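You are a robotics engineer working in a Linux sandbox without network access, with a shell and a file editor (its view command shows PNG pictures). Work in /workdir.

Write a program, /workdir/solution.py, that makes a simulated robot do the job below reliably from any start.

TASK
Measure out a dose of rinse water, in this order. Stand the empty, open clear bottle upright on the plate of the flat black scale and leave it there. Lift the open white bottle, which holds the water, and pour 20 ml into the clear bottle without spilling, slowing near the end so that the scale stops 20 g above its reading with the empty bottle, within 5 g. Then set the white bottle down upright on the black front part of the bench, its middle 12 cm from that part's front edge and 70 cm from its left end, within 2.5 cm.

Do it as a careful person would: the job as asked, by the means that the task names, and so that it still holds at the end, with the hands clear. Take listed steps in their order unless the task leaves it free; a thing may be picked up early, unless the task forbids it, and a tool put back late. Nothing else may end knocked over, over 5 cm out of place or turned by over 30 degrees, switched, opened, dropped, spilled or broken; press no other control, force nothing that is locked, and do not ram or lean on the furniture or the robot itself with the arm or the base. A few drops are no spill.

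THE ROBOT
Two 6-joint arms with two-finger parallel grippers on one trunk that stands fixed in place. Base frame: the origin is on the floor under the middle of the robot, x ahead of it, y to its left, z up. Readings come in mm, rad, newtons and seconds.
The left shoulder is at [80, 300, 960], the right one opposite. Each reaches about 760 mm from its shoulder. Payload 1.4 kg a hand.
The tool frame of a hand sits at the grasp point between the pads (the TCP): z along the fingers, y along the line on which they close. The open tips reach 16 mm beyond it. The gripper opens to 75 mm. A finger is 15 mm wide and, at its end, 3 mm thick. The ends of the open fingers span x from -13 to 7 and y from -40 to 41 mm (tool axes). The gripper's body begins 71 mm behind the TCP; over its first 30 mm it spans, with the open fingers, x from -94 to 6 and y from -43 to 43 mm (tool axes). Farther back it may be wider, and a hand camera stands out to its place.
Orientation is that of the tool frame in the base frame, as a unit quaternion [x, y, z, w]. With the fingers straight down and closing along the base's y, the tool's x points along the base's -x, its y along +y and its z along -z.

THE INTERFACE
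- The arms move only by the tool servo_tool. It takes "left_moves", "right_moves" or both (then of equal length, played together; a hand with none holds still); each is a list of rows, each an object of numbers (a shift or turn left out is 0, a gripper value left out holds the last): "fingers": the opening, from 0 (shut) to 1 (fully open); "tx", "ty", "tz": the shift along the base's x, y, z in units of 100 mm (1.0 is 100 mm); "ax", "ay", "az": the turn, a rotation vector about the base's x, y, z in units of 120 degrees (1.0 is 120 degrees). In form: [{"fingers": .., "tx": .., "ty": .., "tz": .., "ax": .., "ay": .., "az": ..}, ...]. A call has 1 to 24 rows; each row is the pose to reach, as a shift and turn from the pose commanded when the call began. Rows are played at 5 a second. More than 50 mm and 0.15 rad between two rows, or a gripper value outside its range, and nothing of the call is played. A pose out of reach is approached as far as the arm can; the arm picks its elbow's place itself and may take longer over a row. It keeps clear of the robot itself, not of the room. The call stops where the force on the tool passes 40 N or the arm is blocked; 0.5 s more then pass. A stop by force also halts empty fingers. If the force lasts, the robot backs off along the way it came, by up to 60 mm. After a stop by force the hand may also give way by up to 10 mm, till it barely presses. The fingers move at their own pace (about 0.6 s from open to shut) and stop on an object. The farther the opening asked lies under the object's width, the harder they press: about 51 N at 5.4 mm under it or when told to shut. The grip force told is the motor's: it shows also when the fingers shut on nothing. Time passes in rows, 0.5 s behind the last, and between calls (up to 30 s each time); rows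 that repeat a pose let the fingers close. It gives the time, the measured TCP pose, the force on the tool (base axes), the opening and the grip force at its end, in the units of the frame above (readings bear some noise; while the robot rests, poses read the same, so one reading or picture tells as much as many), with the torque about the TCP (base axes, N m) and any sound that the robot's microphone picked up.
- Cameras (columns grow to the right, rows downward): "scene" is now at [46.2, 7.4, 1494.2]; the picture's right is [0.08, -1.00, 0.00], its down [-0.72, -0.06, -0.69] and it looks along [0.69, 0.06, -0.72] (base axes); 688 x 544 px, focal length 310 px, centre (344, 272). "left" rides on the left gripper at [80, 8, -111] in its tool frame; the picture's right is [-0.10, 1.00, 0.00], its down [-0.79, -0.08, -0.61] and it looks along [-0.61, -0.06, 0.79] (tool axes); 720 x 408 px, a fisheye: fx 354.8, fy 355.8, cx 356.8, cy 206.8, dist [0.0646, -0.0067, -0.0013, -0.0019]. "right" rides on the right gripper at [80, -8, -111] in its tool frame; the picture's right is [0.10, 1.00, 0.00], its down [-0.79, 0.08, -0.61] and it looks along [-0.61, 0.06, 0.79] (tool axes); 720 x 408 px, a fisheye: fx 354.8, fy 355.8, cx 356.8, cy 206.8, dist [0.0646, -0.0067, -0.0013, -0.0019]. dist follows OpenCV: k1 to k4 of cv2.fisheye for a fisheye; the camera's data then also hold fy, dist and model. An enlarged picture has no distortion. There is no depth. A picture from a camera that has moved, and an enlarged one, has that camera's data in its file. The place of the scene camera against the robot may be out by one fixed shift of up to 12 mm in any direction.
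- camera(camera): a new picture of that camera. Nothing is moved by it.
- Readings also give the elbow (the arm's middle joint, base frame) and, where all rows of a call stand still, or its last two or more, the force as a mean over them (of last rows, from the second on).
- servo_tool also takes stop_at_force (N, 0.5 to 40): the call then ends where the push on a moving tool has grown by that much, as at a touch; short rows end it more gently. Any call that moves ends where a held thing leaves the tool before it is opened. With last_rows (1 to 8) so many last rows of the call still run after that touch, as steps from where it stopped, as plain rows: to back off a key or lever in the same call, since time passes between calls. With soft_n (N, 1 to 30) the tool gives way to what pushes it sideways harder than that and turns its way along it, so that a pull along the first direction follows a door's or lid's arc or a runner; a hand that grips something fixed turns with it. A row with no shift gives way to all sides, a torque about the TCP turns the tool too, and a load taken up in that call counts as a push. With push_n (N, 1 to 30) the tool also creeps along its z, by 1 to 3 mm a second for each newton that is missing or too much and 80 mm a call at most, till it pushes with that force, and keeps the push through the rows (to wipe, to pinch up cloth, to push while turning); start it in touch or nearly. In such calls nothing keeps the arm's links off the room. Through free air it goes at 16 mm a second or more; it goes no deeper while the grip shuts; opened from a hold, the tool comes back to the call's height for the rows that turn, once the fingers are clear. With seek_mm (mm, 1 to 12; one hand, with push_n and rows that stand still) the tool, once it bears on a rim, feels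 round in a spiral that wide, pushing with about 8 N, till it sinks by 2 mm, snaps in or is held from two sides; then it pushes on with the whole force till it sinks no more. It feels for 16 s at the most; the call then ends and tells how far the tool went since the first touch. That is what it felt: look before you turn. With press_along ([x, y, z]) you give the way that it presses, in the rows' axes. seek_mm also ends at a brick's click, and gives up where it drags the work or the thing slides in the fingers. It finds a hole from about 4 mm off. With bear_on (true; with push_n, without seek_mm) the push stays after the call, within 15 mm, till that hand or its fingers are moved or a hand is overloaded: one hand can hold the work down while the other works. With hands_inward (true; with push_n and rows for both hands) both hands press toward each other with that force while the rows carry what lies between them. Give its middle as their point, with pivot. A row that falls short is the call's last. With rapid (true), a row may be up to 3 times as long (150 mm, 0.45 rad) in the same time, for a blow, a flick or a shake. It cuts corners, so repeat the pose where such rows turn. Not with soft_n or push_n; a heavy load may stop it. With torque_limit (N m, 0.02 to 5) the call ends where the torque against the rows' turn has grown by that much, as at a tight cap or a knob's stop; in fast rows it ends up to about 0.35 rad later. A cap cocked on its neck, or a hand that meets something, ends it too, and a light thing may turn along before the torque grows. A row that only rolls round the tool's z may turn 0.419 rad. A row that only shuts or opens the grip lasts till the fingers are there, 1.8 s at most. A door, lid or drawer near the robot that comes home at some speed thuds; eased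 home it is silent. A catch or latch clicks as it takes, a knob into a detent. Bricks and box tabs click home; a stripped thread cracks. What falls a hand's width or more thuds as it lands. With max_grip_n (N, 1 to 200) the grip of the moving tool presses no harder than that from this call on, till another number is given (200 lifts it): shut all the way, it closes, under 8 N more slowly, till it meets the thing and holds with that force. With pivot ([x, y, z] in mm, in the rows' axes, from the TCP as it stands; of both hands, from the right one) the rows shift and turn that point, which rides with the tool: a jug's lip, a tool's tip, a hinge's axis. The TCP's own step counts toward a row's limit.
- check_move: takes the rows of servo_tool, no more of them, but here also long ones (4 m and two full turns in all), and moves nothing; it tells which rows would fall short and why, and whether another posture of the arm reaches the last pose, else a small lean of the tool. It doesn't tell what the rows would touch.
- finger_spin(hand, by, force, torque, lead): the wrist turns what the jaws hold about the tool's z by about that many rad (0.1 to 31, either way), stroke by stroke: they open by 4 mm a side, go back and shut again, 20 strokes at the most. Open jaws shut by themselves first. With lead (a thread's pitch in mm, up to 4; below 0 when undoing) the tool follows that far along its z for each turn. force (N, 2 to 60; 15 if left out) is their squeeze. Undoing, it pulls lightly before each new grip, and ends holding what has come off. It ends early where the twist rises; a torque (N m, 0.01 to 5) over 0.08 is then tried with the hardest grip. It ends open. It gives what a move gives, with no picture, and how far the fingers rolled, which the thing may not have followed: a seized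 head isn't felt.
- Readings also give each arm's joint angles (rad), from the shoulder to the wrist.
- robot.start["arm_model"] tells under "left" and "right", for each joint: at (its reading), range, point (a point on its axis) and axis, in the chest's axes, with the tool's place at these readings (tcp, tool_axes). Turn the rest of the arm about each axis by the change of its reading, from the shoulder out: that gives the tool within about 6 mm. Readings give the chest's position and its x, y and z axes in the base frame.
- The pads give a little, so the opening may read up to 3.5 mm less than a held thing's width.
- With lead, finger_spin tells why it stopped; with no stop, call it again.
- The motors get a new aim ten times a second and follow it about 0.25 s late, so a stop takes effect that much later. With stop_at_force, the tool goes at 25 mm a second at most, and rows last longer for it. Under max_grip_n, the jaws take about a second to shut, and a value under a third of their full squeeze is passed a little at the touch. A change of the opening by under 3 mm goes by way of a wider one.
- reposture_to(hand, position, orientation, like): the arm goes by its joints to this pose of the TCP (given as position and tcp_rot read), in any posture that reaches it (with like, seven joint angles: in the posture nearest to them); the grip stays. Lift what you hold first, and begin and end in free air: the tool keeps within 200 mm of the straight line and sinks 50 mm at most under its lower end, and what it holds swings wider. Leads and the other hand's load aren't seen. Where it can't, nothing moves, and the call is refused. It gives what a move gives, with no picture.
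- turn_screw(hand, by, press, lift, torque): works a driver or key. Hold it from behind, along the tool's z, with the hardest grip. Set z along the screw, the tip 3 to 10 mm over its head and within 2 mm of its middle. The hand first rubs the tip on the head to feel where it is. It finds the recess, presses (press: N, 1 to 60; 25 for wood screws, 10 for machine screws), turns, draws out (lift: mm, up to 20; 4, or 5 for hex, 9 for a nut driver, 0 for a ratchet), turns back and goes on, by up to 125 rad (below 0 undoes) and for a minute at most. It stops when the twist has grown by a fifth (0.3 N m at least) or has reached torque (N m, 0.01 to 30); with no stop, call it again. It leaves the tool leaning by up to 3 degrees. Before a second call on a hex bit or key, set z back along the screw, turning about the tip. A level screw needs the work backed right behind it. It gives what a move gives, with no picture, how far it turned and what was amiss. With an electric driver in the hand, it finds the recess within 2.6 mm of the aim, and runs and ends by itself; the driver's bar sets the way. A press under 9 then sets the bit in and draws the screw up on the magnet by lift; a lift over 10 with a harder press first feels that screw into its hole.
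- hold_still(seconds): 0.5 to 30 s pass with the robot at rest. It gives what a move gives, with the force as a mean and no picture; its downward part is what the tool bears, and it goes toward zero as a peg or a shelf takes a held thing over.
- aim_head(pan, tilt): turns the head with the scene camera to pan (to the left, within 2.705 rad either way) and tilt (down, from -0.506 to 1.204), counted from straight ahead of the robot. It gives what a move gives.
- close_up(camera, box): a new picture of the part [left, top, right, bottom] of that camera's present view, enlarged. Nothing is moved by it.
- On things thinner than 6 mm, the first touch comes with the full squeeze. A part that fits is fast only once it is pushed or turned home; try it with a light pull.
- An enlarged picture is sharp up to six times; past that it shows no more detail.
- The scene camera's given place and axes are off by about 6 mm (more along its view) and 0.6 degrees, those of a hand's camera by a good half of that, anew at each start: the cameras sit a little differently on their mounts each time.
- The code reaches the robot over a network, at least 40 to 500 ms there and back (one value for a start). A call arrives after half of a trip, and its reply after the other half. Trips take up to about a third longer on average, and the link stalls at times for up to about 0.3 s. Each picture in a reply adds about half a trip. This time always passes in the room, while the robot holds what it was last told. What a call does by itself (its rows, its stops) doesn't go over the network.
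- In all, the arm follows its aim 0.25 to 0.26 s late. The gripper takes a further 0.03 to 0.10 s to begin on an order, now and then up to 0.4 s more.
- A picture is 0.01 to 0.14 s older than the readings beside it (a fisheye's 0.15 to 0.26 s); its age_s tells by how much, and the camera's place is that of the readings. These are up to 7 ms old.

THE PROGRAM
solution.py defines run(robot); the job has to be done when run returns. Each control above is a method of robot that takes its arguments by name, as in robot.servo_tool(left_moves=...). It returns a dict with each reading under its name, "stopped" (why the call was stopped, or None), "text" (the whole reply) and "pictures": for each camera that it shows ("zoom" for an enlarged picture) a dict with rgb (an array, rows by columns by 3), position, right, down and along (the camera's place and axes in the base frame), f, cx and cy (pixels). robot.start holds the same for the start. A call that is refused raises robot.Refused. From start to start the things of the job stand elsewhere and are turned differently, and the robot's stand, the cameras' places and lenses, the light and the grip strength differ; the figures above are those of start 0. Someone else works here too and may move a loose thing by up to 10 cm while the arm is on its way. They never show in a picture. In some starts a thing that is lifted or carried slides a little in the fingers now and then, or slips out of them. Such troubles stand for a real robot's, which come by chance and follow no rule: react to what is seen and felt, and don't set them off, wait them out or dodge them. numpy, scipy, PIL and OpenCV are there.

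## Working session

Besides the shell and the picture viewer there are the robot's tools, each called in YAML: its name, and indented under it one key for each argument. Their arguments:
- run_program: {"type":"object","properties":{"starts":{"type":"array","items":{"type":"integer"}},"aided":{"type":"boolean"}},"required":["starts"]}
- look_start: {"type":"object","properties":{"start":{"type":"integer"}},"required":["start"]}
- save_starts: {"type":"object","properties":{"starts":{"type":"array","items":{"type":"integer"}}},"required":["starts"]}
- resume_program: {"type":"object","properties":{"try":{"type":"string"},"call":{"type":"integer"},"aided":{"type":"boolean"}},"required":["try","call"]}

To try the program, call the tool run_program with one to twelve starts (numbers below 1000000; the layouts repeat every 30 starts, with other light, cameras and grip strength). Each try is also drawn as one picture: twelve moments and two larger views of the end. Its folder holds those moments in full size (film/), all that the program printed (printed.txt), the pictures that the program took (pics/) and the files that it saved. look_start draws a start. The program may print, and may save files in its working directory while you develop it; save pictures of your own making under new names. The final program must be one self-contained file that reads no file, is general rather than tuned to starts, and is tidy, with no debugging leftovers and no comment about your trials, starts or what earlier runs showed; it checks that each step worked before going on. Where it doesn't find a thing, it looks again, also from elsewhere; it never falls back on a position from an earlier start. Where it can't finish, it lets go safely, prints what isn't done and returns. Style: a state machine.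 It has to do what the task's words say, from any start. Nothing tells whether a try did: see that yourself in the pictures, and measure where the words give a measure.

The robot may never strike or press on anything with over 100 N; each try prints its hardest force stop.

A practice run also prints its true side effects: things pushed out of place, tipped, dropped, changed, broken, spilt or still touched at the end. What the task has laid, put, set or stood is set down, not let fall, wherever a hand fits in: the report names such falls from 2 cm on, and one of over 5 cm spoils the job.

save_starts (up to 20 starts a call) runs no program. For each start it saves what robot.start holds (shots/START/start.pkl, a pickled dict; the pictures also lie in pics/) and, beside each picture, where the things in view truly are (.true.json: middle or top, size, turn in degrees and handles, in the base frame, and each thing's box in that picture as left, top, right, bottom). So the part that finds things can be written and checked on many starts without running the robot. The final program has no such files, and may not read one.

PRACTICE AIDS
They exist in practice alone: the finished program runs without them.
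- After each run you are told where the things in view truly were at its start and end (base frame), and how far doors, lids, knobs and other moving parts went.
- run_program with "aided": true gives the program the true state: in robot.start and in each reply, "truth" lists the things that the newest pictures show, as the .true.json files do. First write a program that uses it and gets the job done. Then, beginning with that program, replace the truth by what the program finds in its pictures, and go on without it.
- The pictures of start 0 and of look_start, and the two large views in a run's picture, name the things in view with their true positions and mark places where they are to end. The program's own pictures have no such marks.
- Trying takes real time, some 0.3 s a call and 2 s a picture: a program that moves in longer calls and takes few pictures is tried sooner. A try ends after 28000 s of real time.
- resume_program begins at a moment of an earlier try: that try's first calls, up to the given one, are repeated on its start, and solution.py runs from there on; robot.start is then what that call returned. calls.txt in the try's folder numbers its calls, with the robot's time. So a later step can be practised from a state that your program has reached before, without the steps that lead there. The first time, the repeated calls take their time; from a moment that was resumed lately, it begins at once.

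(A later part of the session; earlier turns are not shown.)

View /workdir/v/a.png

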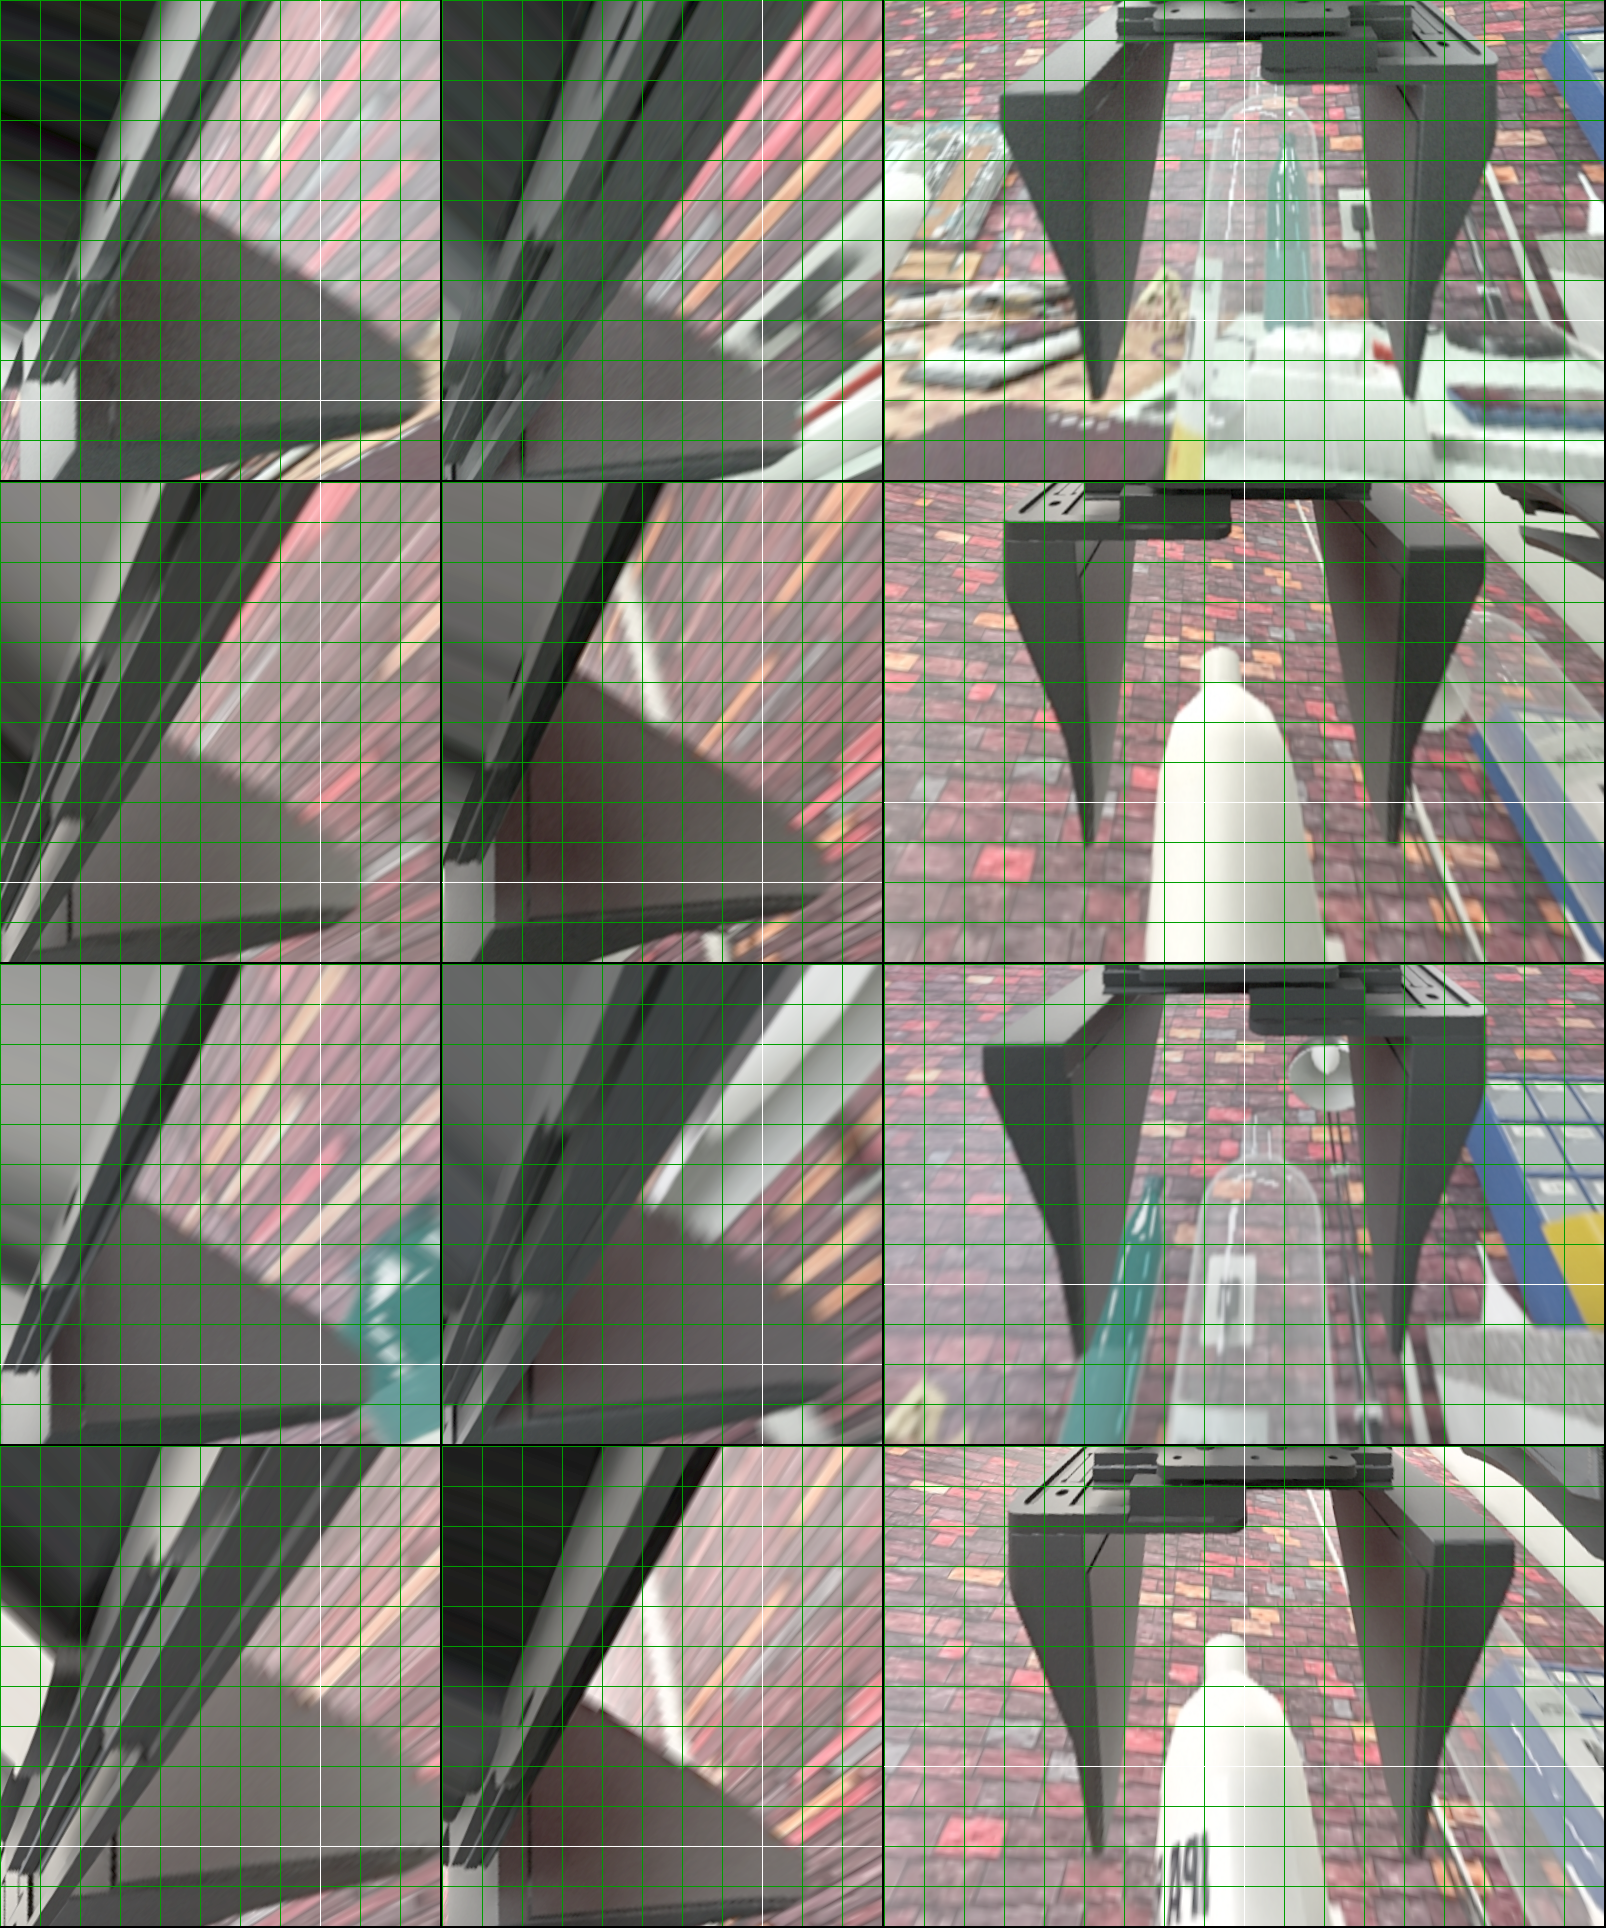

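```bash
cd /workdir; ls -la . src dev runs; cat src/a_base.py
```

```text
.:
total 68
drwxr-xr-x  9 agent agent  4096 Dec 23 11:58 .
drwxr-xr-x 22 root  root   4096 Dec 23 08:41 ..
drwxr-xr-x  2 agent agent  4096 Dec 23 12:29 dev
drwxr-xr-x  2 agent agent  4096 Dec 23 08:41 pics
drwxr-xr-x 12 agent agent  4096 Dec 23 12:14 runs
drwxr-xr-x 32 agent agent  4096 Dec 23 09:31 shots
-rw-r--r--  1 agent agent 26418 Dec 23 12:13 solution.py
drwxr-xr-x  2 agent agent  4096 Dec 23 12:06 src
drwxr-xr-x  3 agent agent  4096 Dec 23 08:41 start0
-rw-r--r--  1 agent agent   966 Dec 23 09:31 tbl.py
drwxr-xr-x  2 agent agent  4096 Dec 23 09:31 v

dev:
total 104
drwxr-xr-x 2 agent agent 4096 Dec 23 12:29 .
drwxr-xr-x 9 agent agent 4096 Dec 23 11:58 ..
-rw-r--r-- 1 agent agent  992 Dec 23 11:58 disp1.py
-rw-r--r-- 1 agent agent 1147 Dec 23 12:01 disp2.py
-rw-r--r-- 1 agent agent 1107 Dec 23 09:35 e1.py
-rw-r--r-- 1 agent agent 1721 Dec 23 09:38 e2.py
-rw-r--r-- 1 agent agent 1417 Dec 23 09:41 e3.py
-rw-r--r-- 1 agent agent  835 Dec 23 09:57 e4.py
-rw-r--r-- 1 agent agent 1982 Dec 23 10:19 e5.py
-rw-r--r-- 1 agent agent 1127 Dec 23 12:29 fing.py
-rw-r--r-- 1 agent agent  805 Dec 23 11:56 j1.py
-rw-r--r-- 1 agent agent  891 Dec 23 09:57 k2.py
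-rw-r--r-- 1 agent agent 1821 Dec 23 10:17 k3.py
-rw-r--r-- 1 agent agent  963 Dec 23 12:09 k4.py
-rw-r--r-- 1 agent agent 1775 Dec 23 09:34 kin.py
-rw-r--r-- 1 agent agent 4369 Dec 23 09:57 lib0.py
-rw-r--r-- 1 agent agent  658 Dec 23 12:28 logs.py
-rw-r--r-- 1 agent agent 3408 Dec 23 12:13 mock.py
-rw-r--r-- 1 agent agent  709 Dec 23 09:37 mont.py
-rw-r--r-- 1 agent agent  543 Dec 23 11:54 pics.py
-rw-r--r-- 1 agent agent  954 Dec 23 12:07 t_ocr.py
-rw-r--r-- 1 agent agent  805 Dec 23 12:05 tips.py
-rw-r--r-- 1 agent agent  379 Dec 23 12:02 top.py
-rw-r--r-- 1 agent agent 8060 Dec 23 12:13 x_job1.py

runs:
total 48
drwxr-xr-x 12 agent agent 4096 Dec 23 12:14 .
drwxr-xr-x  9 agent agent 4096 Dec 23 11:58 ..
drwxr-xr-x  4 agent agent 4096 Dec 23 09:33 003_start0
drwxr-xr-x  4 agent agent 4096 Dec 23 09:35 004_start0
drwxr-xr-x  4 agent agent 4096 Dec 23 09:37 005_start0
drwxr-xr-x  4 agent agent 4096 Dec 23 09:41 006_start0
drwxr-xr-x  4 agent agent 4096 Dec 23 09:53 007_start0
drwxr-xr-x  4 agent agent 4096 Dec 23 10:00 008_start0
drwxr-xr-x  4 agent agent 4096 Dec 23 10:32 009_start0
drwxr-xr-x  4 agent agent 4096 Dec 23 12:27 010_start1
drwxr-xr-x  4 agent agent 4096 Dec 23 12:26 010_start3
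drwxr-xr-x  4 agent agent 4096 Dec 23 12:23 010_start8

src:
total 32
drwxr-xr-x 2 agent agent  4096 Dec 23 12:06 .
drwxr-xr-x 9 agent agent  4096 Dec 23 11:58 ..
-rw-r--r-- 1 agent agent  3444 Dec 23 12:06 a_base.py
-rw-r--r-- 1 agent agent  4296 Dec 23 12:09 b1_scale.py
-rw-r--r-- 1 agent agent 10618 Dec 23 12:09 c_robot.py
import cv2
import numpy as np
from scipy import ndimage
from scipy.spatial.transform import Rotation

UP = np.array([0.0, 0.0, 1.0])

# Sizes of the things of the job, in mm.
BENCH_Z = 760.0
PLATE_Z = 778.0
DISPLAY_SIZE = (24.4, 60.5)


class Trouble(Exception):
    """A step did not work and there is no way left to make it work."""


# ---------------------------------------------------------------- geometry

def unit(v):
    return v / np.linalg.norm(v, axis=-1, keepdims=True)


def turn(vector):
    """The rotation matrix of a rotation vector."""
    return Rotation.from_rotvec(vector).as_matrix()


def turn_between(start, end):
    """The rotation vector that takes one orientation to another."""
    return Rotation.from_matrix(end @ start.T).as_rotvec()


def heading(degrees):
    a = np.radians(degrees)
    return np.array([np.cos(a), np.sin(a), 0.0])


def bearing(vector):
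    return float(np.degrees(np.arctan2(vector[1], vector[0])))


def hand_axes(azimuth, pitch):
    """Tool axes for fingers that point along an azimuth, pitched down, and close level."""
    p = np.radians(pitch)
    z = heading(azimuth) * np.cos(p) - UP * np.sin(p)
    y = heading(azimuth + 90)
    return np.column_stack([np.cross(y, z), y, z])


class Picture:
    """A picture with its camera."""

    def __init__(self, data):
        self.rgb = np.asarray(data["rgb"])
        self.height, self.width = self.rgb.shape[:2]
        self.origin = np.array(data["position"], float)
        rows = np.array([data["right"], data["down"], data["along"]], float)
        self.axes = Rotation.from_matrix(rows).as_matrix()
        self.focal = np.array([data["f"], data.get("fy", data["f"])], float)
        self.centre = np.array([data["cx"], data["cy"]], float) - 0.5
        self.fisheye = data["dist"] if data.get("model") == "fisheye" else None

    def project(self, points):
        local = (np.asarray(points, float) - self.origin) @ self.axes.T
        if self.fisheye is None:
            return self.centre + self.focal * local[..., :2] / np.maximum(local[..., 2:], 1.0)
        off = np.maximum(np.linalg.norm(local[..., :2], axis=-1, keepdims=True), 1e-9)
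        angle = np.arctan2(off, local[..., 2:])
        bent = angle * (1 + sum(k * angle ** (2 * i + 2) for i, k in enumerate(self.fisheye)))
        return self.centre + self.focal * local[..., :2] / off * bent

    def on_level(self, pixels, z):
        """Where the rays through pixels meet the level plane at height z."""
        flat = (np.asarray(pixels, float) - self.centre) / self.focal
        rays = np.concatenate([flat, np.ones_like(flat[..., :1])], axis=-1) @ self.axes
        return self.origin + rays * (z - self.origin[2]) / rays[..., 2:]

    def contains(self, pixels, margin=0):
        return np.all((pixels >= margin) & (pixels <= np.array([self.width, self.height]) - 1 - margin), axis=-1)

    def grey(self):
        return cv2.cvtColor(self.rgb, cv2.COLOR_RGB2GRAY).astype(np.float32)


def sample(image, pixels):
    """The image's values at an array of (column, row) places."""
    flat = np.asarray(pixels, np.float32).reshape(-1, 2)
    count = len(flat)
    flat = np.concatenate([flat, np.zeros((-count % 1024, 2), np.float32)]).reshape(-1, 1024, 2)
    values = cv2.remap(image, flat, None, cv2.INTER_LINEAR, borderMode=cv2.BORDER_REPLICATE)
    return values.reshape(-1, *image.shape[2:])[:count].reshape(*np.shape(pixels)[:-1], *image.shape[2:])
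```

```bash
cd /workdir; cat src/b1_scale.py; cat src/c_robot.py
```

```text
# ---------------------------------------------------------------- the scale

def top_view(picture, image, middle, half, step, z, yaw=0.0):
    """The level z seen from above, far side up, and the place of each of its pixels."""
    ahead, aside = np.mgrid[half[0]:-half[0]:-step, half[1]:-half[1]:-step]
    places = [*middle[:2], z] + ahead[..., None] * heading(yaw) + aside[..., None] * heading(yaw + 90)
    return sample(image, picture.project(places)), places


def find_display(picture, middle, half, step):
    """The middle and the turn of the scale's display, a bright oblong on a dark plate, or None."""
    grey = picture.grey()
    view, places = top_view(picture, grey, middle, half, step, PLATE_Z)
    view[~picture.contains(picture.project(places))] = 0
    window = np.ones((int(40 / step) | 1,) * 2, np.uint8)
    bright, dark = cv2.dilate(view, window), cv2.erode(view, window)
    lit = ((view > (bright + dark) / 2) & (bright > 1.7 * dark + 30)).astype(np.uint8)
    best, found = 7.0, None
    for contour in cv2.findContours(lit, cv2.RETR_LIST, cv2.CHAIN_APPROX_NONE)[0]:
        rim = places[contour[:, 0, 1], contour[:, 0, 0], :2].astype(np.float32)
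        centre, size, angle = cv2.minAreaRect(rim)
        misfit = np.abs(np.sort(size) + step - DISPLAY_SIZE).max()
        filled = cv2.contourArea(cv2.convexHull(rim)) > 0.8 * size[0] * size[1]
        if misfit < best and filled:
            yaw = (angle + (90 if size[0] < size[1] else 180)) % 180 - 90
            patch = top_view(picture, grey, centre, (20, 42), 1.0, PLATE_Z, yaw)[0]
            frame = np.concatenate([patch[0], patch[-1], patch[:, 0], patch[:, -1]])
            if np.percentile(frame, 75) < 0.55 * np.median(patch[10:-10, 14:-14]):
                best, found = misfit, (np.array([*centre, PLATE_Z]), yaw)
    return found


def oval(y, wide, high):
    a = np.linspace(0, 2 * np.pi, 25)
    square = (np.abs(np.cos(a)) ** 2.4 + np.abs(np.sin(a)) ** 2.4) ** (1 / 2.4)
    return np.column_stack([wide * np.cos(a) / square, y + high * np.sin(a) / square])


SIX = [(3.4, -4.7), (2.3, -6.1), (0.3, -6.5), (-2.4, -5.2), (-3.6, -2), (-3.6, 2), (-2.6, 5.3), (0.2, 6.5),
       (2.9, 5.3), (3.8, 2.5), (2.9, -0.2), (0.4, -1.2), (-3.3, 0.6)]
FIGURES = [  # the strokes of 0 to 9, in mm from a figure's middle
    [oval(0, 3.8, 6.5)],
    [[(-3.2, -3.6), (0.8, -6.3), (0.8, 6.3)], [(-3.2, 6.4), (4.2, 6.4)]],
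    [[(-3.6, -3.9), (-2.6, -5.6), (0, -6.4), (2.7, -5.6), (3.6, -3.2), (2.6, -0.8), (-2.4, 3.6), (-3.9, 6.3), (4, 6.3)]],
    [[(-3.6, -4.1), (-2.5, -5.7), (0, -6.4), (2.6, -5.6), (3.5, -3.4), (2.5, -1.2), (-0.6, -0.3), (2.8, 0.6),
      (3.9, 3), (2.8, 5.5), (0, 6.4), (-2.8, 5.6), (-3.9, 3.8)]],
    [[(2.3, 6.4), (2.3, -6.3), (1.4, -6.3), (-4.5, 3.2), (4.6, 3.2)]],
    [[(3.4, -6.3), (-2.9, -6.3), (-3.3, -0.4), (0.3, -1.6), (3, -0.4), (4, 2.4), (3, 5.3), (0, 6.4), (-2.6, 5.7), (-3.8, 4.1)]],
    [SIX],
    [[(-3.9, -6.3), (3.9, -6.3), (0.4, -0.3), (-1.2, 6.4)]],
    [oval(-3.4, 3.5, 3.1), oval(3.1, 3.9, 3.4)],
    [-np.array(SIX)],
]


def read_display(picture, centre, yaw):
    """The grams that the display shows, or None where they cannot be made out."""
    step, pitch = 0.25, 12.1
    view = top_view(picture, picture.grey(), centre, np.array(DISPLAY_SIZE) / 2, step, PLATE_Z, yaw)[0]
    paper = float(np.percentile(view, 80))
    view = cv2.GaussianBlur(cv2.copyMakeBorder(view[3:, 3:-3], 11, 0, 23, 3, cv2.BORDER_CONSTANT, value=paper), None, 1.5)
    likeness = []
    for strokes in FIGURES:
        figure = np.full((67, 47), 255, np.uint8)
        lines = [np.round((np.array(s) / step + (23, 33)) * 16).astype(np.int32) for s in strokes]
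        cv2.polylines(figure, lines, False, 0, 10, cv2.LINE_AA, 4)
        figure = cv2.GaussianBlur(figure.astype(np.float32), None, 2.0)
        likeness.append(cv2.matchTemplate(view, figure, cv2.TM_CCOEFF_NORMED)[8:23].max(axis=0))
    likeness = np.array(likeness)
    for count in (3, 2, 1):
        middles = DISPLAY_SIZE[1] / 2 - 3.7 - pitch * count / 2 + pitch * np.arange(count)
        cells = np.array([likeness[:, max(0, c - 5):c + 6].max(axis=1) for c in (middles / step - 3).astype(int)])
        if cells.max(axis=1).min() > 0.75:
            return int("".join(map(str, cells.argmax(axis=1))))
    return None

# ---------------------------------------------------------------- the robot

class Link:
    """The robot's controls, with the newest readings and the cameras' present views."""

    def __init__(self, robot):
        self.robot = robot
        self.readings = dict(robot.start)
        self.lenses = {name: Picture(data) for name, data in robot.start["pictures"].items()}
        self.arms = {side: Arm(self, side) for side in ("left", "right")}
        self.mounts = {}
        for side, arm in self.arms.items():
            place, axes = arm.pose()
            lens = self.lenses[side]
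            self.mounts[side] = (axes.T @ (lens.origin - place), lens.axes @ axes)

    def call(self, control, **arguments):
        reply = getattr(self.robot, control)(**arguments)
        self.readings.update(reply)
        return reply

    def wait(self, seconds):
        self.call("hold_still", seconds=seconds)

    def look(self, camera):
        self.lenses[camera] = self.picture(camera, self.call("camera", camera=camera)["pictures"][camera])
        return self.lenses[camera]

    def picture(self, camera, data):
        picture = Picture(data)
        if camera in self.arms:
            self.arms[camera].true_up(picture)
        return picture

    def close_up(self, camera, points, margin):
        """An enlarged picture that takes in the points and a margin of so many mm round them."""
        lens = self.lenses[camera]
        if camera in self.arms:
            place, axes = self.arms[camera].pose()
            offset, mounted = self.mounts[camera]
            lens.origin, lens.axes = place + axes @ offset, mounted @ axes.T
        points = np.atleast_2d(points)
        pixels = lens.project(points)
        pad = margin * lens.focal[0] / np.linalg.norm(points - lens.origin, axis=1).min()
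        full = np.array([lens.width, lens.height])
        size = np.minimum(np.ptp(pixels, axis=0) + 2 * pad, full)
        low = np.clip((pixels.min(axis=0) + pixels.max(axis=0) - size) / 2, 0, full - size)
        box = [int(v) for v in (*low, *(low + size))]
        return self.picture(camera, self.call("close_up", camera=camera, box=box)["pictures"]["zoom"])


class Arm:
    """One arm. Its soft joints are sent ahead of their goal by their sag and their friction."""

    STIFFNESS = np.array([80.0, 70.0, 75.0, 10.0, 10.0, 10.0]) * 1000  # N mm per rad
    FRICTION = np.array([0.002, 0.004, 0.003, 0.004, 0.005, 0.005])  # rad, with no torque on the joint
    FRICTION_PER_REACH = np.array([0.0, 0.016, 0.004, 0.0, 0.0, 0.0]) / 1000  # rad per mm
    FRICTION_PER_SAG = np.array([0.0, 0.08, 0.05, 0.06, 0.05, 0.05])
    MAX_ROWS = 24

    def __init__(self, link, side):
        self.link, self.side = link, side
        model = link.readings["arm_model"][side]
        chest = np.array(link.readings["chest position"])
        self.used = [i for i, axis in enumerate(model["axis"]) if np.any(axis)]
        self.points = np.array(model["point"])[self.used] + chest
        self.joint_axes = unit(np.array(model["axis"])[self.used])
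        self.zero = np.array(model["at"])[self.used]
        self.limits = np.array(model["range"])[self.used]
        self.tcp = np.array(model["tcp"]) + chest
        self.tool = Rotation.from_matrix(np.array(model["tool_axes"]).T).as_matrix()
        self.skew = np.eye(3)  # how the hand is truly turned against its readings, in its own axes
        self.slip = np.zeros(3)  # how its camera truly lies against the given place, in the same axes
        self.base = self.points[0]
        self.aim = self.joints()
        self.bias = np.zeros(6)
        self.weight, self.weight_at = 0.0, np.zeros(3)

    def reading(self, name):
        return self.link.readings[f"{self.side}_{name}"]

    def forward(self, q):
        """The tool's place and axes at joint angles q, and its Jacobian."""
        axes, shift, points, spins = np.eye(3), np.zeros(3), [], []
        turns = Rotation.from_rotvec(self.joint_axes * (q - self.zero)[:, None]).as_matrix()
        for point, axis, rotation in zip(self.points, self.joint_axes, turns):
            points.append(axes @ point + shift)
            spins.append(axes @ axis)
            shift = shift + axes @ (point - rotation @ point)
            axes = axes @ rotation
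        place = axes @ self.tcp + shift
        jacobian = np.vstack([np.cross(spins, place - np.array(points)).T, np.array(spins).T])
        return place, axes @ self.tool @ self.skew, jacobian

    def inverse(self, place, axes, q):
        """The joint angles near q that come nearest to a pose, and by how many mm they miss it."""
        scale = np.array([1, 1, 1, 200, 200, 200.0])
        low, high = self.limits[:, 0] + 0.04, self.limits[:, 1] - 0.04
        low[2] = 0.42
        for _ in range(40):
            at, turned, jacobian = self.forward(q)
            miss = np.concatenate([place - at, turn_between(turned, axes)]) * scale
            if np.linalg.norm(miss) < 0.02:
                break
            jacobian = jacobian * scale[:, None]
            step = np.linalg.solve(jacobian.T @ jacobian + 25 * np.eye(6), jacobian.T @ miss)
            q = np.clip(q + step / max(1.0, np.abs(step).max() / 0.3), low, high)
        return q, np.linalg.norm(miss)

    def reaches(self, place, axes):
        return self.inverse(place, axes, np.array([0.0, 0.3, 1.9, 0.0, 1.57, 0.0]))[1] < 1.0

    def joints(self):
        """The joint angles, sharpened by the finer reading of the tool's place."""
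        q = np.array(self.reading("joint angles"))[self.used]
        place, _, jacobian = self.forward(q)
        return q + np.linalg.pinv(jacobian[:3], rcond=0.1) @ (self.reading("position") - place)

    def pose(self):
        return self.forward(self.joints())[:2]

    def correct(self, rotation):
        """Take note that the hand is truly turned so much from where it was believed to be."""
        axes = self.pose()[1]
        self.skew = self.skew @ axes.T @ rotation @ axes

    def true_up(self, picture):
        """Put a picture of this hand's camera where that camera truly is."""
        place, axes = self.pose()
        rotation = axes @ self.skew @ axes.T
        picture.origin = place + rotation @ (picture.origin - place) + axes @ self.slip
        picture.axes = picture.axes @ rotation.T

    def give(self, q, weight):
        """How far the joints sag under a held weight, and half the width of their friction band."""
        place, axes, jacobian = self.forward(q)
        force = weight * UP
        sag = jacobian.T @ np.concatenate([force, np.cross(axes @ self.weight_at, force)]) / self.STIFFNESS
        reach = np.linalg.norm((place - self.base)[:2])
        return sag, self.FRICTION + self.FRICTION_PER_REACH * reach + self.FRICTION_PER_SAG * np.abs(sag)

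    def follow(self, poses, weight=None, **options):
        """Take the tool through poses, one a row, while the held weight changes to the given one."""
        weights = np.linspace(self.weight, self.weight if weight is None else weight, len(poses) + 1)[1:]
        first = before = q = self.joints()
        sag, band = self.give(q, self.weight)
        play = np.clip(self.aim - q - sag - self.bias, -band, band)
        aims = []
        for (place, axes), held in zip(poses, weights):
            goal, miss = self.inverse(place, axes, q)
            if miss > 15:
                raise Trouble(f"the {self.side} arm cannot reach {np.round(place)}")
            sag, band = self.give(goal, held)
            play = np.clip(play + 4 * (goal - q), -band, band)
            aims.append(goal + sag + self.bias + play)
            before, q = (q, goal) if np.abs(goal - q).max() > 1e-4 else (before, goal)
        reply = self.send(aims, **options)
        self.weight = weights[-1]
        self.learn(first, np.sign(q - before))
        return reply

    def send(self, aims, fingers=None, **options):
        """Send joint aims as rows of servo_tool, split up where a row would be too long."""
        steps, last = [], self.aim
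        for aim in aims:
            (a, a_axes, _), (b, b_axes, _) = self.forward(last), self.forward(aim)
            parts = int(max(np.linalg.norm(b - a) / 46, np.linalg.norm(turn_between(a_axes, b_axes)) / 0.14)) + 1
            steps += list(np.linspace(last, aim, parts + 1)[1:])
            last = aim
        for start in range(0, len(steps), self.MAX_ROWS):
            origin, origin_axes, _ = self.forward(self.aim)
            rows = []
            for self.aim in steps[start:start + self.MAX_ROWS]:
                place, axes, _ = self.forward(self.aim)
                values = [*(place - origin) / 100, *turn_between(origin_axes, axes) / np.radians(120)]
                row = dict(zip(("tx", "ty", "tz", "ax", "ay", "az"), map(float, values)))
                rows.append(row if fingers is None else {**row, "fingers": fingers})
            reply = self.link.call("servo_tool", **{f"{self.side}_moves": rows}, **options)
            if reply["stopped"]:
                self.aim, self.bias = self.joints(), np.zeros(6)
                break
        return reply

    def learn(self, first, way):
        """Shift the friction band so that it fits where the joints have come to rest."""
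        q = self.joints()
        sag, band = self.give(q, self.weight)
        lead = self.aim - q - sag
        ran = (q - first) * way > 0.008
        self.bias = np.where(ran, (self.bias + lead - way * band) / 2, self.bias)
        self.bias = np.clip(self.bias, lead - band, lead + band)

    def move(self, place, axes, speed=120.0, spin=0.5, **options):
        """Go straight to a pose at so many mm and rad a second, starting and ending gently."""
        start, start_axes = self.pose()
        rotation = turn_between(start_axes, axes)
        rows = int(5 * max(np.linalg.norm(place - start) / speed, np.linalg.norm(rotation) / spin)) + 1
        t = np.arange(1, rows + 1) / rows
        shares = t - 0.6 * np.sin(2 * np.pi * t) / (2 * np.pi)
        return self.follow([(start + s * (place - start), turn(s * rotation) @ start_axes) for s in shares], **options)

    def settle(self, place, axes, within, **options):
        """Go to a pose and correct until the readings are within so many mm of it."""
        for _ in range(4):
            reply = self.move(place, axes, **options)
            if reply["stopped"] or np.linalg.norm(self.pose()[0] - place) <= within:
                break
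        return reply

    def grip(self, fingers, **options):
        """Work the fingers while the arm stands still."""
        return self.send([self.aim] * 5, fingers=fingers, **options)
```

```bash
cd /workdir; cat dev/x_job1.py; cat dev/logs.py; cat dev/mont.py; cat dev/mock.py
```

```text
# ---- aided experiment: truth steers, the pictures of the final program are taken and kept
import pickle, time
np.set_printoptions(precision=1,suppress=True,linewidth=200)
class B:
    def __init__(s,**k): s.__dict__.update(k)
CLEAR=B(name='clear spray bottle',side='left',height=181,grip=110,pitch=35,squeeze=20,weight=0.37,short=0)
WHITE=B(name='alcohol refill bottle',side='right',height=150,grip=76,pitch=18,squeeze=35,weight=2.85,short=4)
A,TWIST,WATCH=38,27,-35
class Logged:
    def __init__(s,robot):
        s.r=robot; s.start=robot.start; s.Refused=robot.Refused; s.T={}; s.log=[]; s.tag=''; s.note('start',{},robot.start,0)
    def note(s,name,k,r,dt):
        for t in r.get('truth',[]): s.T[t['name']]=t
        d={a:v for a,v in r.items() if a not in('pictures','text','truth')}
        d['truth']={t['name']:t for t in r.get('truth',[]) if 'bottle' in t['name'] or 'scale' in t['name'] or 'bench' in t['name']}
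        d['pics']={c:{**p,'rgb':cv2.imencode('.png',np.ascontiguousarray(p['rgb'][:,:,::-1]))[1].tobytes()} for c,p in r.get('pictures',{}).items()}
        with open('log.pkl','ab') as f: pickle.dump(dict(name=name,args=k,reply=d,dt=dt,tag=s.tag),f)
        odd=[(a,v) for a,v in r.items() if a not in s.start and v!='' and not any(w in a for w in('joints allow','mean force','truth'))]
        if r.get('stopped') or odd: print('   !!',name,r.get('stopped'),odd)
    def __getattr__(s,name):
        def f(**k):
            t=time.time(); r=getattr(s.r,name)(**k); s.note(name,k,r,time.time()-t); return r
        return f
def run(robot):
    try: job(robot)
    except Exception:
        import traceback; print(traceback.format_exc())
def job(robot):
    R=Logged(robot); L=Link(R); left,right=L.arms['left'],L.arms['right']; t0=time.time()
    def go(arm,p,ax,tag,within=None,**k):
        while not arm.reaches(p,ax) and p[2]<900: p=p+5*UP
        R.tag=tag; arm.settle(p,ax,within,**k) if within else arm.move(p,ax,**k)
        q,Q=arm.pose(); print(f"{L.readings['clock']:6.1f} {time.time()-t0:5.0f}",tag,q,'err',q-p,'rot',np.degrees(turn_between(ax,Q)),'bias',arm.bias*1000,'w',arm.reading('gripper_width'),arm.reading('grasp_force'))
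    def foot(b):
        t=R.T[b.name]; return np.array([*t['centre'][:2],t['foot_top_z'][0]])
    def tr(b):
        t=R.T[b.name]; print('        truth',b.side,t['centre'],'tilt',t['tilt'],t['foot_top_z'])
    def park(arm):
        a=35 if arm.side=='left' else -35
        go(arm,(arm.base+290*heading(a))*[1,1,0]+1000*UP,hand_axes(a,35),'park',speed=200,spin=.7)
    def zoom(cam,f,b,margin,tag):
        R.tag=tag; return L.close_up(cam,[f,f+b.height*UP],margin)
    disp=[None]
    def grams():
        R.tag='display'; p=L.close_up('scene',disp[0][0],70); d=find_display(p,disp[0][0],(55,70),.5)
        if d is None: return None
        disp[0]=d; return read_display(p,*d)
    park(left); park(right); L.call('aim_head',pan=0.0,tilt=0.9)
    R.tag='survey'; p=L.look('scene'); disp[0]=find_display(p,[550,0],(250,400),1.); print('display',disp[0],grams())
    R.tag='survey left'; L.close_up('scene',[[380,100,760],[720,440,940]],30)
    R.tag='survey right'; L.close_up('scene',[[420,0,760],[760,-320,910]],30)
    def take(b):
        arm=L.arms[b.side]
        for attempt in range(3):
            f=foot(b); az=bearing(f-arm.base); ax=hand_axes(az,b.pitch)
            go(arm,f+(b.grip+55)*UP-150*heading(az),hand_axes(az,b.pitch+10),'far',speed=200)
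            R.tag='far'; L.look(b.side); tr(b)
            for s in(120,55,0):
                if np.linalg.norm(foot(b)-f)>8: print('MOVED',f,foot(b)); break
                go(arm,f+b.grip*UP-max(s,b.short)*heading(az),ax,f's{s}',within=1.5,speed=80)
                R.tag=f's{s}'; L.look(b.side); tr(b)
            else: break
        arm.grip(0.0,max_grip_n=b.squeeze); R.tag='gripped'; L.look(b.side); tr(b)
        p,Q=arm.pose(); f=foot(b); b.foot=Q.T@(f-p); b.up=Q.T@UP; b.axes=Q; b.az=az; arm.weight_at=b.foot+60*b.up
        print('   foot in hand',f-p,arm.reading('gripper_width'))
        arm.follow([(p+UP*z,Q) for z in(0,1,2,3)],weight=b.weight)
        go(arm,p+45*UP,Q,'lift',speed=60); R.tag='lifted'; L.look(b.side); tr(b)
        return p
    def put(b,spot,az,scale):
        arm=L.arms[b.side]; ax=turn(UP*np.radians(az-b.az))@b.axes; p=spot-ax@b.foot
        go(arm,p+27*UP,ax,'over',within=3,speed=100); R.tag='over'; L.look(b.side); tr(b)
        go(arm,p+4*UP,ax,'near',speed=30)
        for d in(-3,-7,-11):
            go(arm,p+d*UP,ax,'down',speed=15,weight=0.0); tr(b)
            if not scale: break
            g=grams(); print('   grams',g)
            if g: break
        arm.grip(1.0); R.tag='opened'; L.look(b.side); tr(b)
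        q=arm.pose()[0]
        go(arm,q-50*heading(az)+25*UP,ax,'back',speed=50); tr(b)
    take(CLEAR)
    R.tag='scene holding'; L.look('scene')
    pan=np.array(R.T['parcel scale pan']['top'])
    put(CLEAR,pan+[-18,-15,0],WATCH,True)
    f=foot(CLEAR); M=f+181*UP
    go(left,M-40*UP-125*heading(WATCH),hand_axes(WATCH,42),'watch')
    R.tag='watch'; L.look('left'); zoom('left',f,CLEAR,45,'watch zoom'); tr(CLEAR); zoom('scene',f,CLEAR,60,'scene clear')
    tare=grams(); print('tare',tare)
    home=take(WHITE); b=WHITE
    f=foot(CLEAR); M=f+181*UP
    toward=heading(A+90); mouth_t=b.foot+150*b.up; corr=np.zeros(3)
    def pose(tilt,short,over):
        lean=turn(-np.radians(tilt)*heading(A))
        ax=lean@turn(UP*np.radians(np.interp(tilt,[0,30,55,67],[bearing(M-right.base)-6-A,3,19,TWIST])+A-b.az))@b.axes
        return M+over*UP-short*toward-ax@mouth_t-11*lean@toward-corr,ax
    def meas():
        t=R.T[b.name]; q,Q=right.pose(); u=Q@b.up; hz=unit(u*[1,1,0]); tl=np.radians(t['tilt'])
        mo=np.array(t['centre'])+75*(hz*np.sin(tl)+UP*np.cos(tl)); lip=mo+11*(hz*np.cos(tl)-UP*np.sin(tl)); M2=foot(CLEAR)+181*UP
        print('        read tilt %.2f'%np.degrees(np.arccos(u[2])),'true',t['tilt'],'lip u,v,z',np.array([(lip-M2)@toward,(lip-M2)@heading(A),(lip-M2)[2]]),'corr',mo-(q+Q@mouth_t),R.T[CLEAR.name]['centre'])
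        return mo-(q+Q@mouth_t)
    def lipzoom(tag):
        R.tag=tag; q,Q=right.pose(); L.close_up('left',[M-10*UP,q+Q@mouth_t+corr],25)
    go(right,*pose(0,105,30),'stage',speed=100)
    go(right,*pose(30,60,50),'t30',speed=60,spin=.3)
    go(right,*pose(55,20,42),'t55',speed=60,spin=.25); lipzoom('lip'); corr=meas(); zoom('left',f,CLEAR,45,'watch zoom'); print('g',grams())
    go(right,*pose(62,4,26),'t62',speed=30,spin=.15); lipzoom('lip'); corr=meas(); print('g',grams())
    go(right,*pose(67,SHORT,17),'t67',speed=20,spin=.1); lipzoom('lip'); corr=meas(); print('g',grams())
    tilt=67; last=(L.readings['clock'],0); flowing=False; got=0; n=0
    while got<17 and tilt<92 and n<70:
        n+=1
        if not flowing: tilt+=1.5 if tilt<72 else 0.5; go(right,*pose(tilt,SHORT,np.interp(tilt,[67,74],[17,OVER])),f't{tilt}',speed=20,spin=.1)
        else: L.wait(.5)
        g=grams(); now=L.readings['clock']; c=meas()
        if tilt<74: corr=c
        if g is None: print('unread'); continue
        flowing=g-tare>got and g-tare>1; got=max(got,g-tare); print(f'{now:6.1f}   GRAMS',g-tare)
        if n%3==0 or flowing and n%2==0: lipzoom('lip')
    go(right,*pose(tilt-6,SHORT,OVER+3),'cut',speed=40,spin=.5); print('GRAMS',grams(),tare); lipzoom('lip cut')
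    for i in range(2): L.wait(1.); print('GRAMS',grams())
    go(right,*pose(55,10,35),'t55',speed=40,spin=.25)
    go(right,*pose(30,60,50),'t30',speed=60,spin=.3)
    go(right,*pose(0,105,30),'stage',speed=60,spin=.3); zoom('left',f,CLEAR,45,'watch zoom'); print('GRAMS',grams())
    t=R.T['repair bench']['top']; goal=np.array([t[0]-330,t[1]-100,760.]); az=bearing(goal-right.base)
    go(right,goal+(b.grip+80)*UP,turn(UP*np.radians(az-b.az))@b.axes,'carry',speed=100)
    put(WHITE,goal,az,False)
    go(right,right.pose()[0]-70*heading(az)+60*UP,hand_axes(az,25),'away'); park(right); park(left)
    R.tag='end'; L.look('scene'); zoom('scene',goal,WHITE,80,'end white'); print('GRAMS',grams()); tr(WHITE); print('goal',goal)
SHORT,OVER=0,8
import pickle,cv2,numpy as np
def read(run):
    out=[]
    with open(f'/workdir/runs/{run}/log.pkl','rb') as f:
        while True:
            try: out.append(pickle.load(f))
            except EOFError: break
    st={}; T={}
    for i,e in enumerate(out):
        st={**st,**e['reply']}; T={**T,**e['reply'].get('truth',{})}; e['state']=st; e['T']=T; e['i']=i
    return out
def pic(e,c=None):
    P=e['reply']['pics']; p=dict(P[c] if c else list(P.values())[0]); p['rgb']=cv2.imdecode(np.frombuffer(p['rgb'],np.uint8),1)[:,:,::-1].copy(); return p
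def pics(log,*tags): return [e for e in log[1:] if e['reply']['pics'] and (not tags or e['tag'] in tags)]
import cv2,numpy as np,sys
def mont(files,cols,out='/workdir/v/a.png',h=None,flip=False):
    ims=[cv2.imread(f) if isinstance(f,str) else f for f in files]
    if h: ims=[cv2.resize(i,None,fx=h/i.shape[0],fy=h/i.shape[0],interpolation=cv2.INTER_AREA if h<i.shape[0] else cv2.INTER_CUBIC) for i in ims]
    rows=[]
    for k in range(0,len(ims),cols):
        r=ims[k:k+cols]; H=max(i.shape[0] for i in r)
        rows.append(np.hstack([np.pad(i,((0,H-i.shape[0]),(0,2),(0,0))) for i in r]))
    W=max(r.shape[1] for r in rows)
    cv2.imwrite(out,np.vstack([np.pad(r,((0,2),(0,W-r.shape[1]),(0,0))) for r in rows]))
if __name__=='__main__':
    mont(sys.argv[3:],int(sys.argv[1]),h=int(sys.argv[2]) or None)
import sys,pickle,json,numpy as np,os,io,contextlib
sys.path.insert(0,'/workdir/dev')
from kin import fk,ik
import kin
from scipy.spatial.transform import Rotation as Rot
class Mock:
    class Refused(Exception): pass
    def __init__(s,n):
        s.start=pickle.load(open(f'/workdir/shots/{n}/start.pkl','rb')); s.T={}
        for t in json.load(open(f'/workdir/shots/{n}/pics/000_scene.true.json'))['things']: s.T[t['name']]=t
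        s.start['truth']=list(s.T.values()); s.AM=s.start['arm_model']; s.clock=0; s.held={}; s.worst={}
        s.q={h:np.array(s.start[h+'_joint angles'])[kin.IDX] for h in('left','right')}; s.w={'left':75,'right':75}
    def rep(s,**k):
        r=dict(stopped=None,clock=s.clock,pictures={},**k)
        for h in s.q:
            p,R=fk(h,s.q[h],AM=s.AM); q=s.q[h]
            r.update({h+'_position':p,h+'_joint angles':list(np.insert(q,2,0)),h+'_gripper_width':s.w[h],h+'_grasp_force':0})
            if h in s.held:
                n,c,u=s.held[h]; t=dict(s.T[n]); t['centre']=list(p+R@c); t['tilt']=np.degrees(np.arccos(min(1,(R@u)[2]))); t['foot_top_z']=[t['centre'][2]-t['size'][2]/2,0]; s.T[n]=t
        r['truth']=list(s.T.values()); return r
    def servo_tool(s,left_moves=None,right_moves=None,**k):
        for h,rows in(('left',left_moves),('right',right_moves)):
            if not rows: continue
            assert 1<=len(rows)<=24
            p,R=fk(h,s.q[h],AM=s.AM); a,A=p,R; kin.AM.update(s.AM)
            for r in rows:
                b=p+100*np.array([r.get(x,0) for x in('tx','ty','tz')]); Bm=Rot.from_rotvec(np.radians(120)*np.array([r.get(x,0) for x in('ax','ay','az')])).as_matrix()@R
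                assert np.linalg.norm(b-a)<50 and Rot.from_matrix(Bm@A.T).magnitude()<.15
                a,A=b,Bm
            s.q[h],e=ik(h,a,A,s.q[h]); s.clock+=.2*len(rows)+.5
            if e>1: print('MOCK out of reach',e)
            s.worst[h]=min(s.worst.get(h,9),s.q[h][2])
            f=rows[-1].get('fingers')
            if f==0:
                n='clear spray bottle' if h=='left' else 'alcohol refill bottle'; s.w[h]=66; s.held[h]=(n,A.T@(s.T[n]['centre']-a),A.T@[0,0,1.])
            elif f==1: s.w[h]=75; s.held.pop(h,None)
        return s.rep()
    def hold_still(s,seconds): s.clock+=seconds; return s.rep()
    def aim_head(s,**k): return s.rep()
    def camera(s,camera): r=s.rep(); r['pictures']={camera:s.start['pictures'][camera]}; return r
    def close_up(s,camera,box):
        H,W=s.start['pictures'][camera]['rgb'].shape[:2]; assert 0<=box[0]<box[2]<=W and 0<=box[1]<box[3]<=H,box
        r=s.rep(); r['pictures']={'zoom':s.start['pictures'][camera]}; return r
if __name__=='__main__':
    os.makedirs('/tmp/m',exist_ok=True); os.chdir('/tmp/m')
    for n in map(int,sys.argv[1:]):
        if os.path.exists('log.pkl'): os.remove('log.pkl')
        g={}; exec(open('/workdir/solution.py').read(),g); m=Mock(n); g['read_display']=lambda *a:38+int(max(0,m.T['alcohol refill bottle']['tilt']-76)*8)
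        g['Logged'].note=lambda s,name,k,r,dt:s.T.update({t['name']:t for t in r['truth']})
        out=io.StringIO()
        try:
            with contextlib.redirect_stdout(out): g.get('job',g['run'])(m)
            print(n,'ok',m.worst,m.clock)
        except Exception as e:
            print(n,'FAIL',repr(e),out.getvalue().splitlines()[-1:])
            if len(sys.argv)==2: raise
        if len(sys.argv)==2: print(out.getvalue())
```

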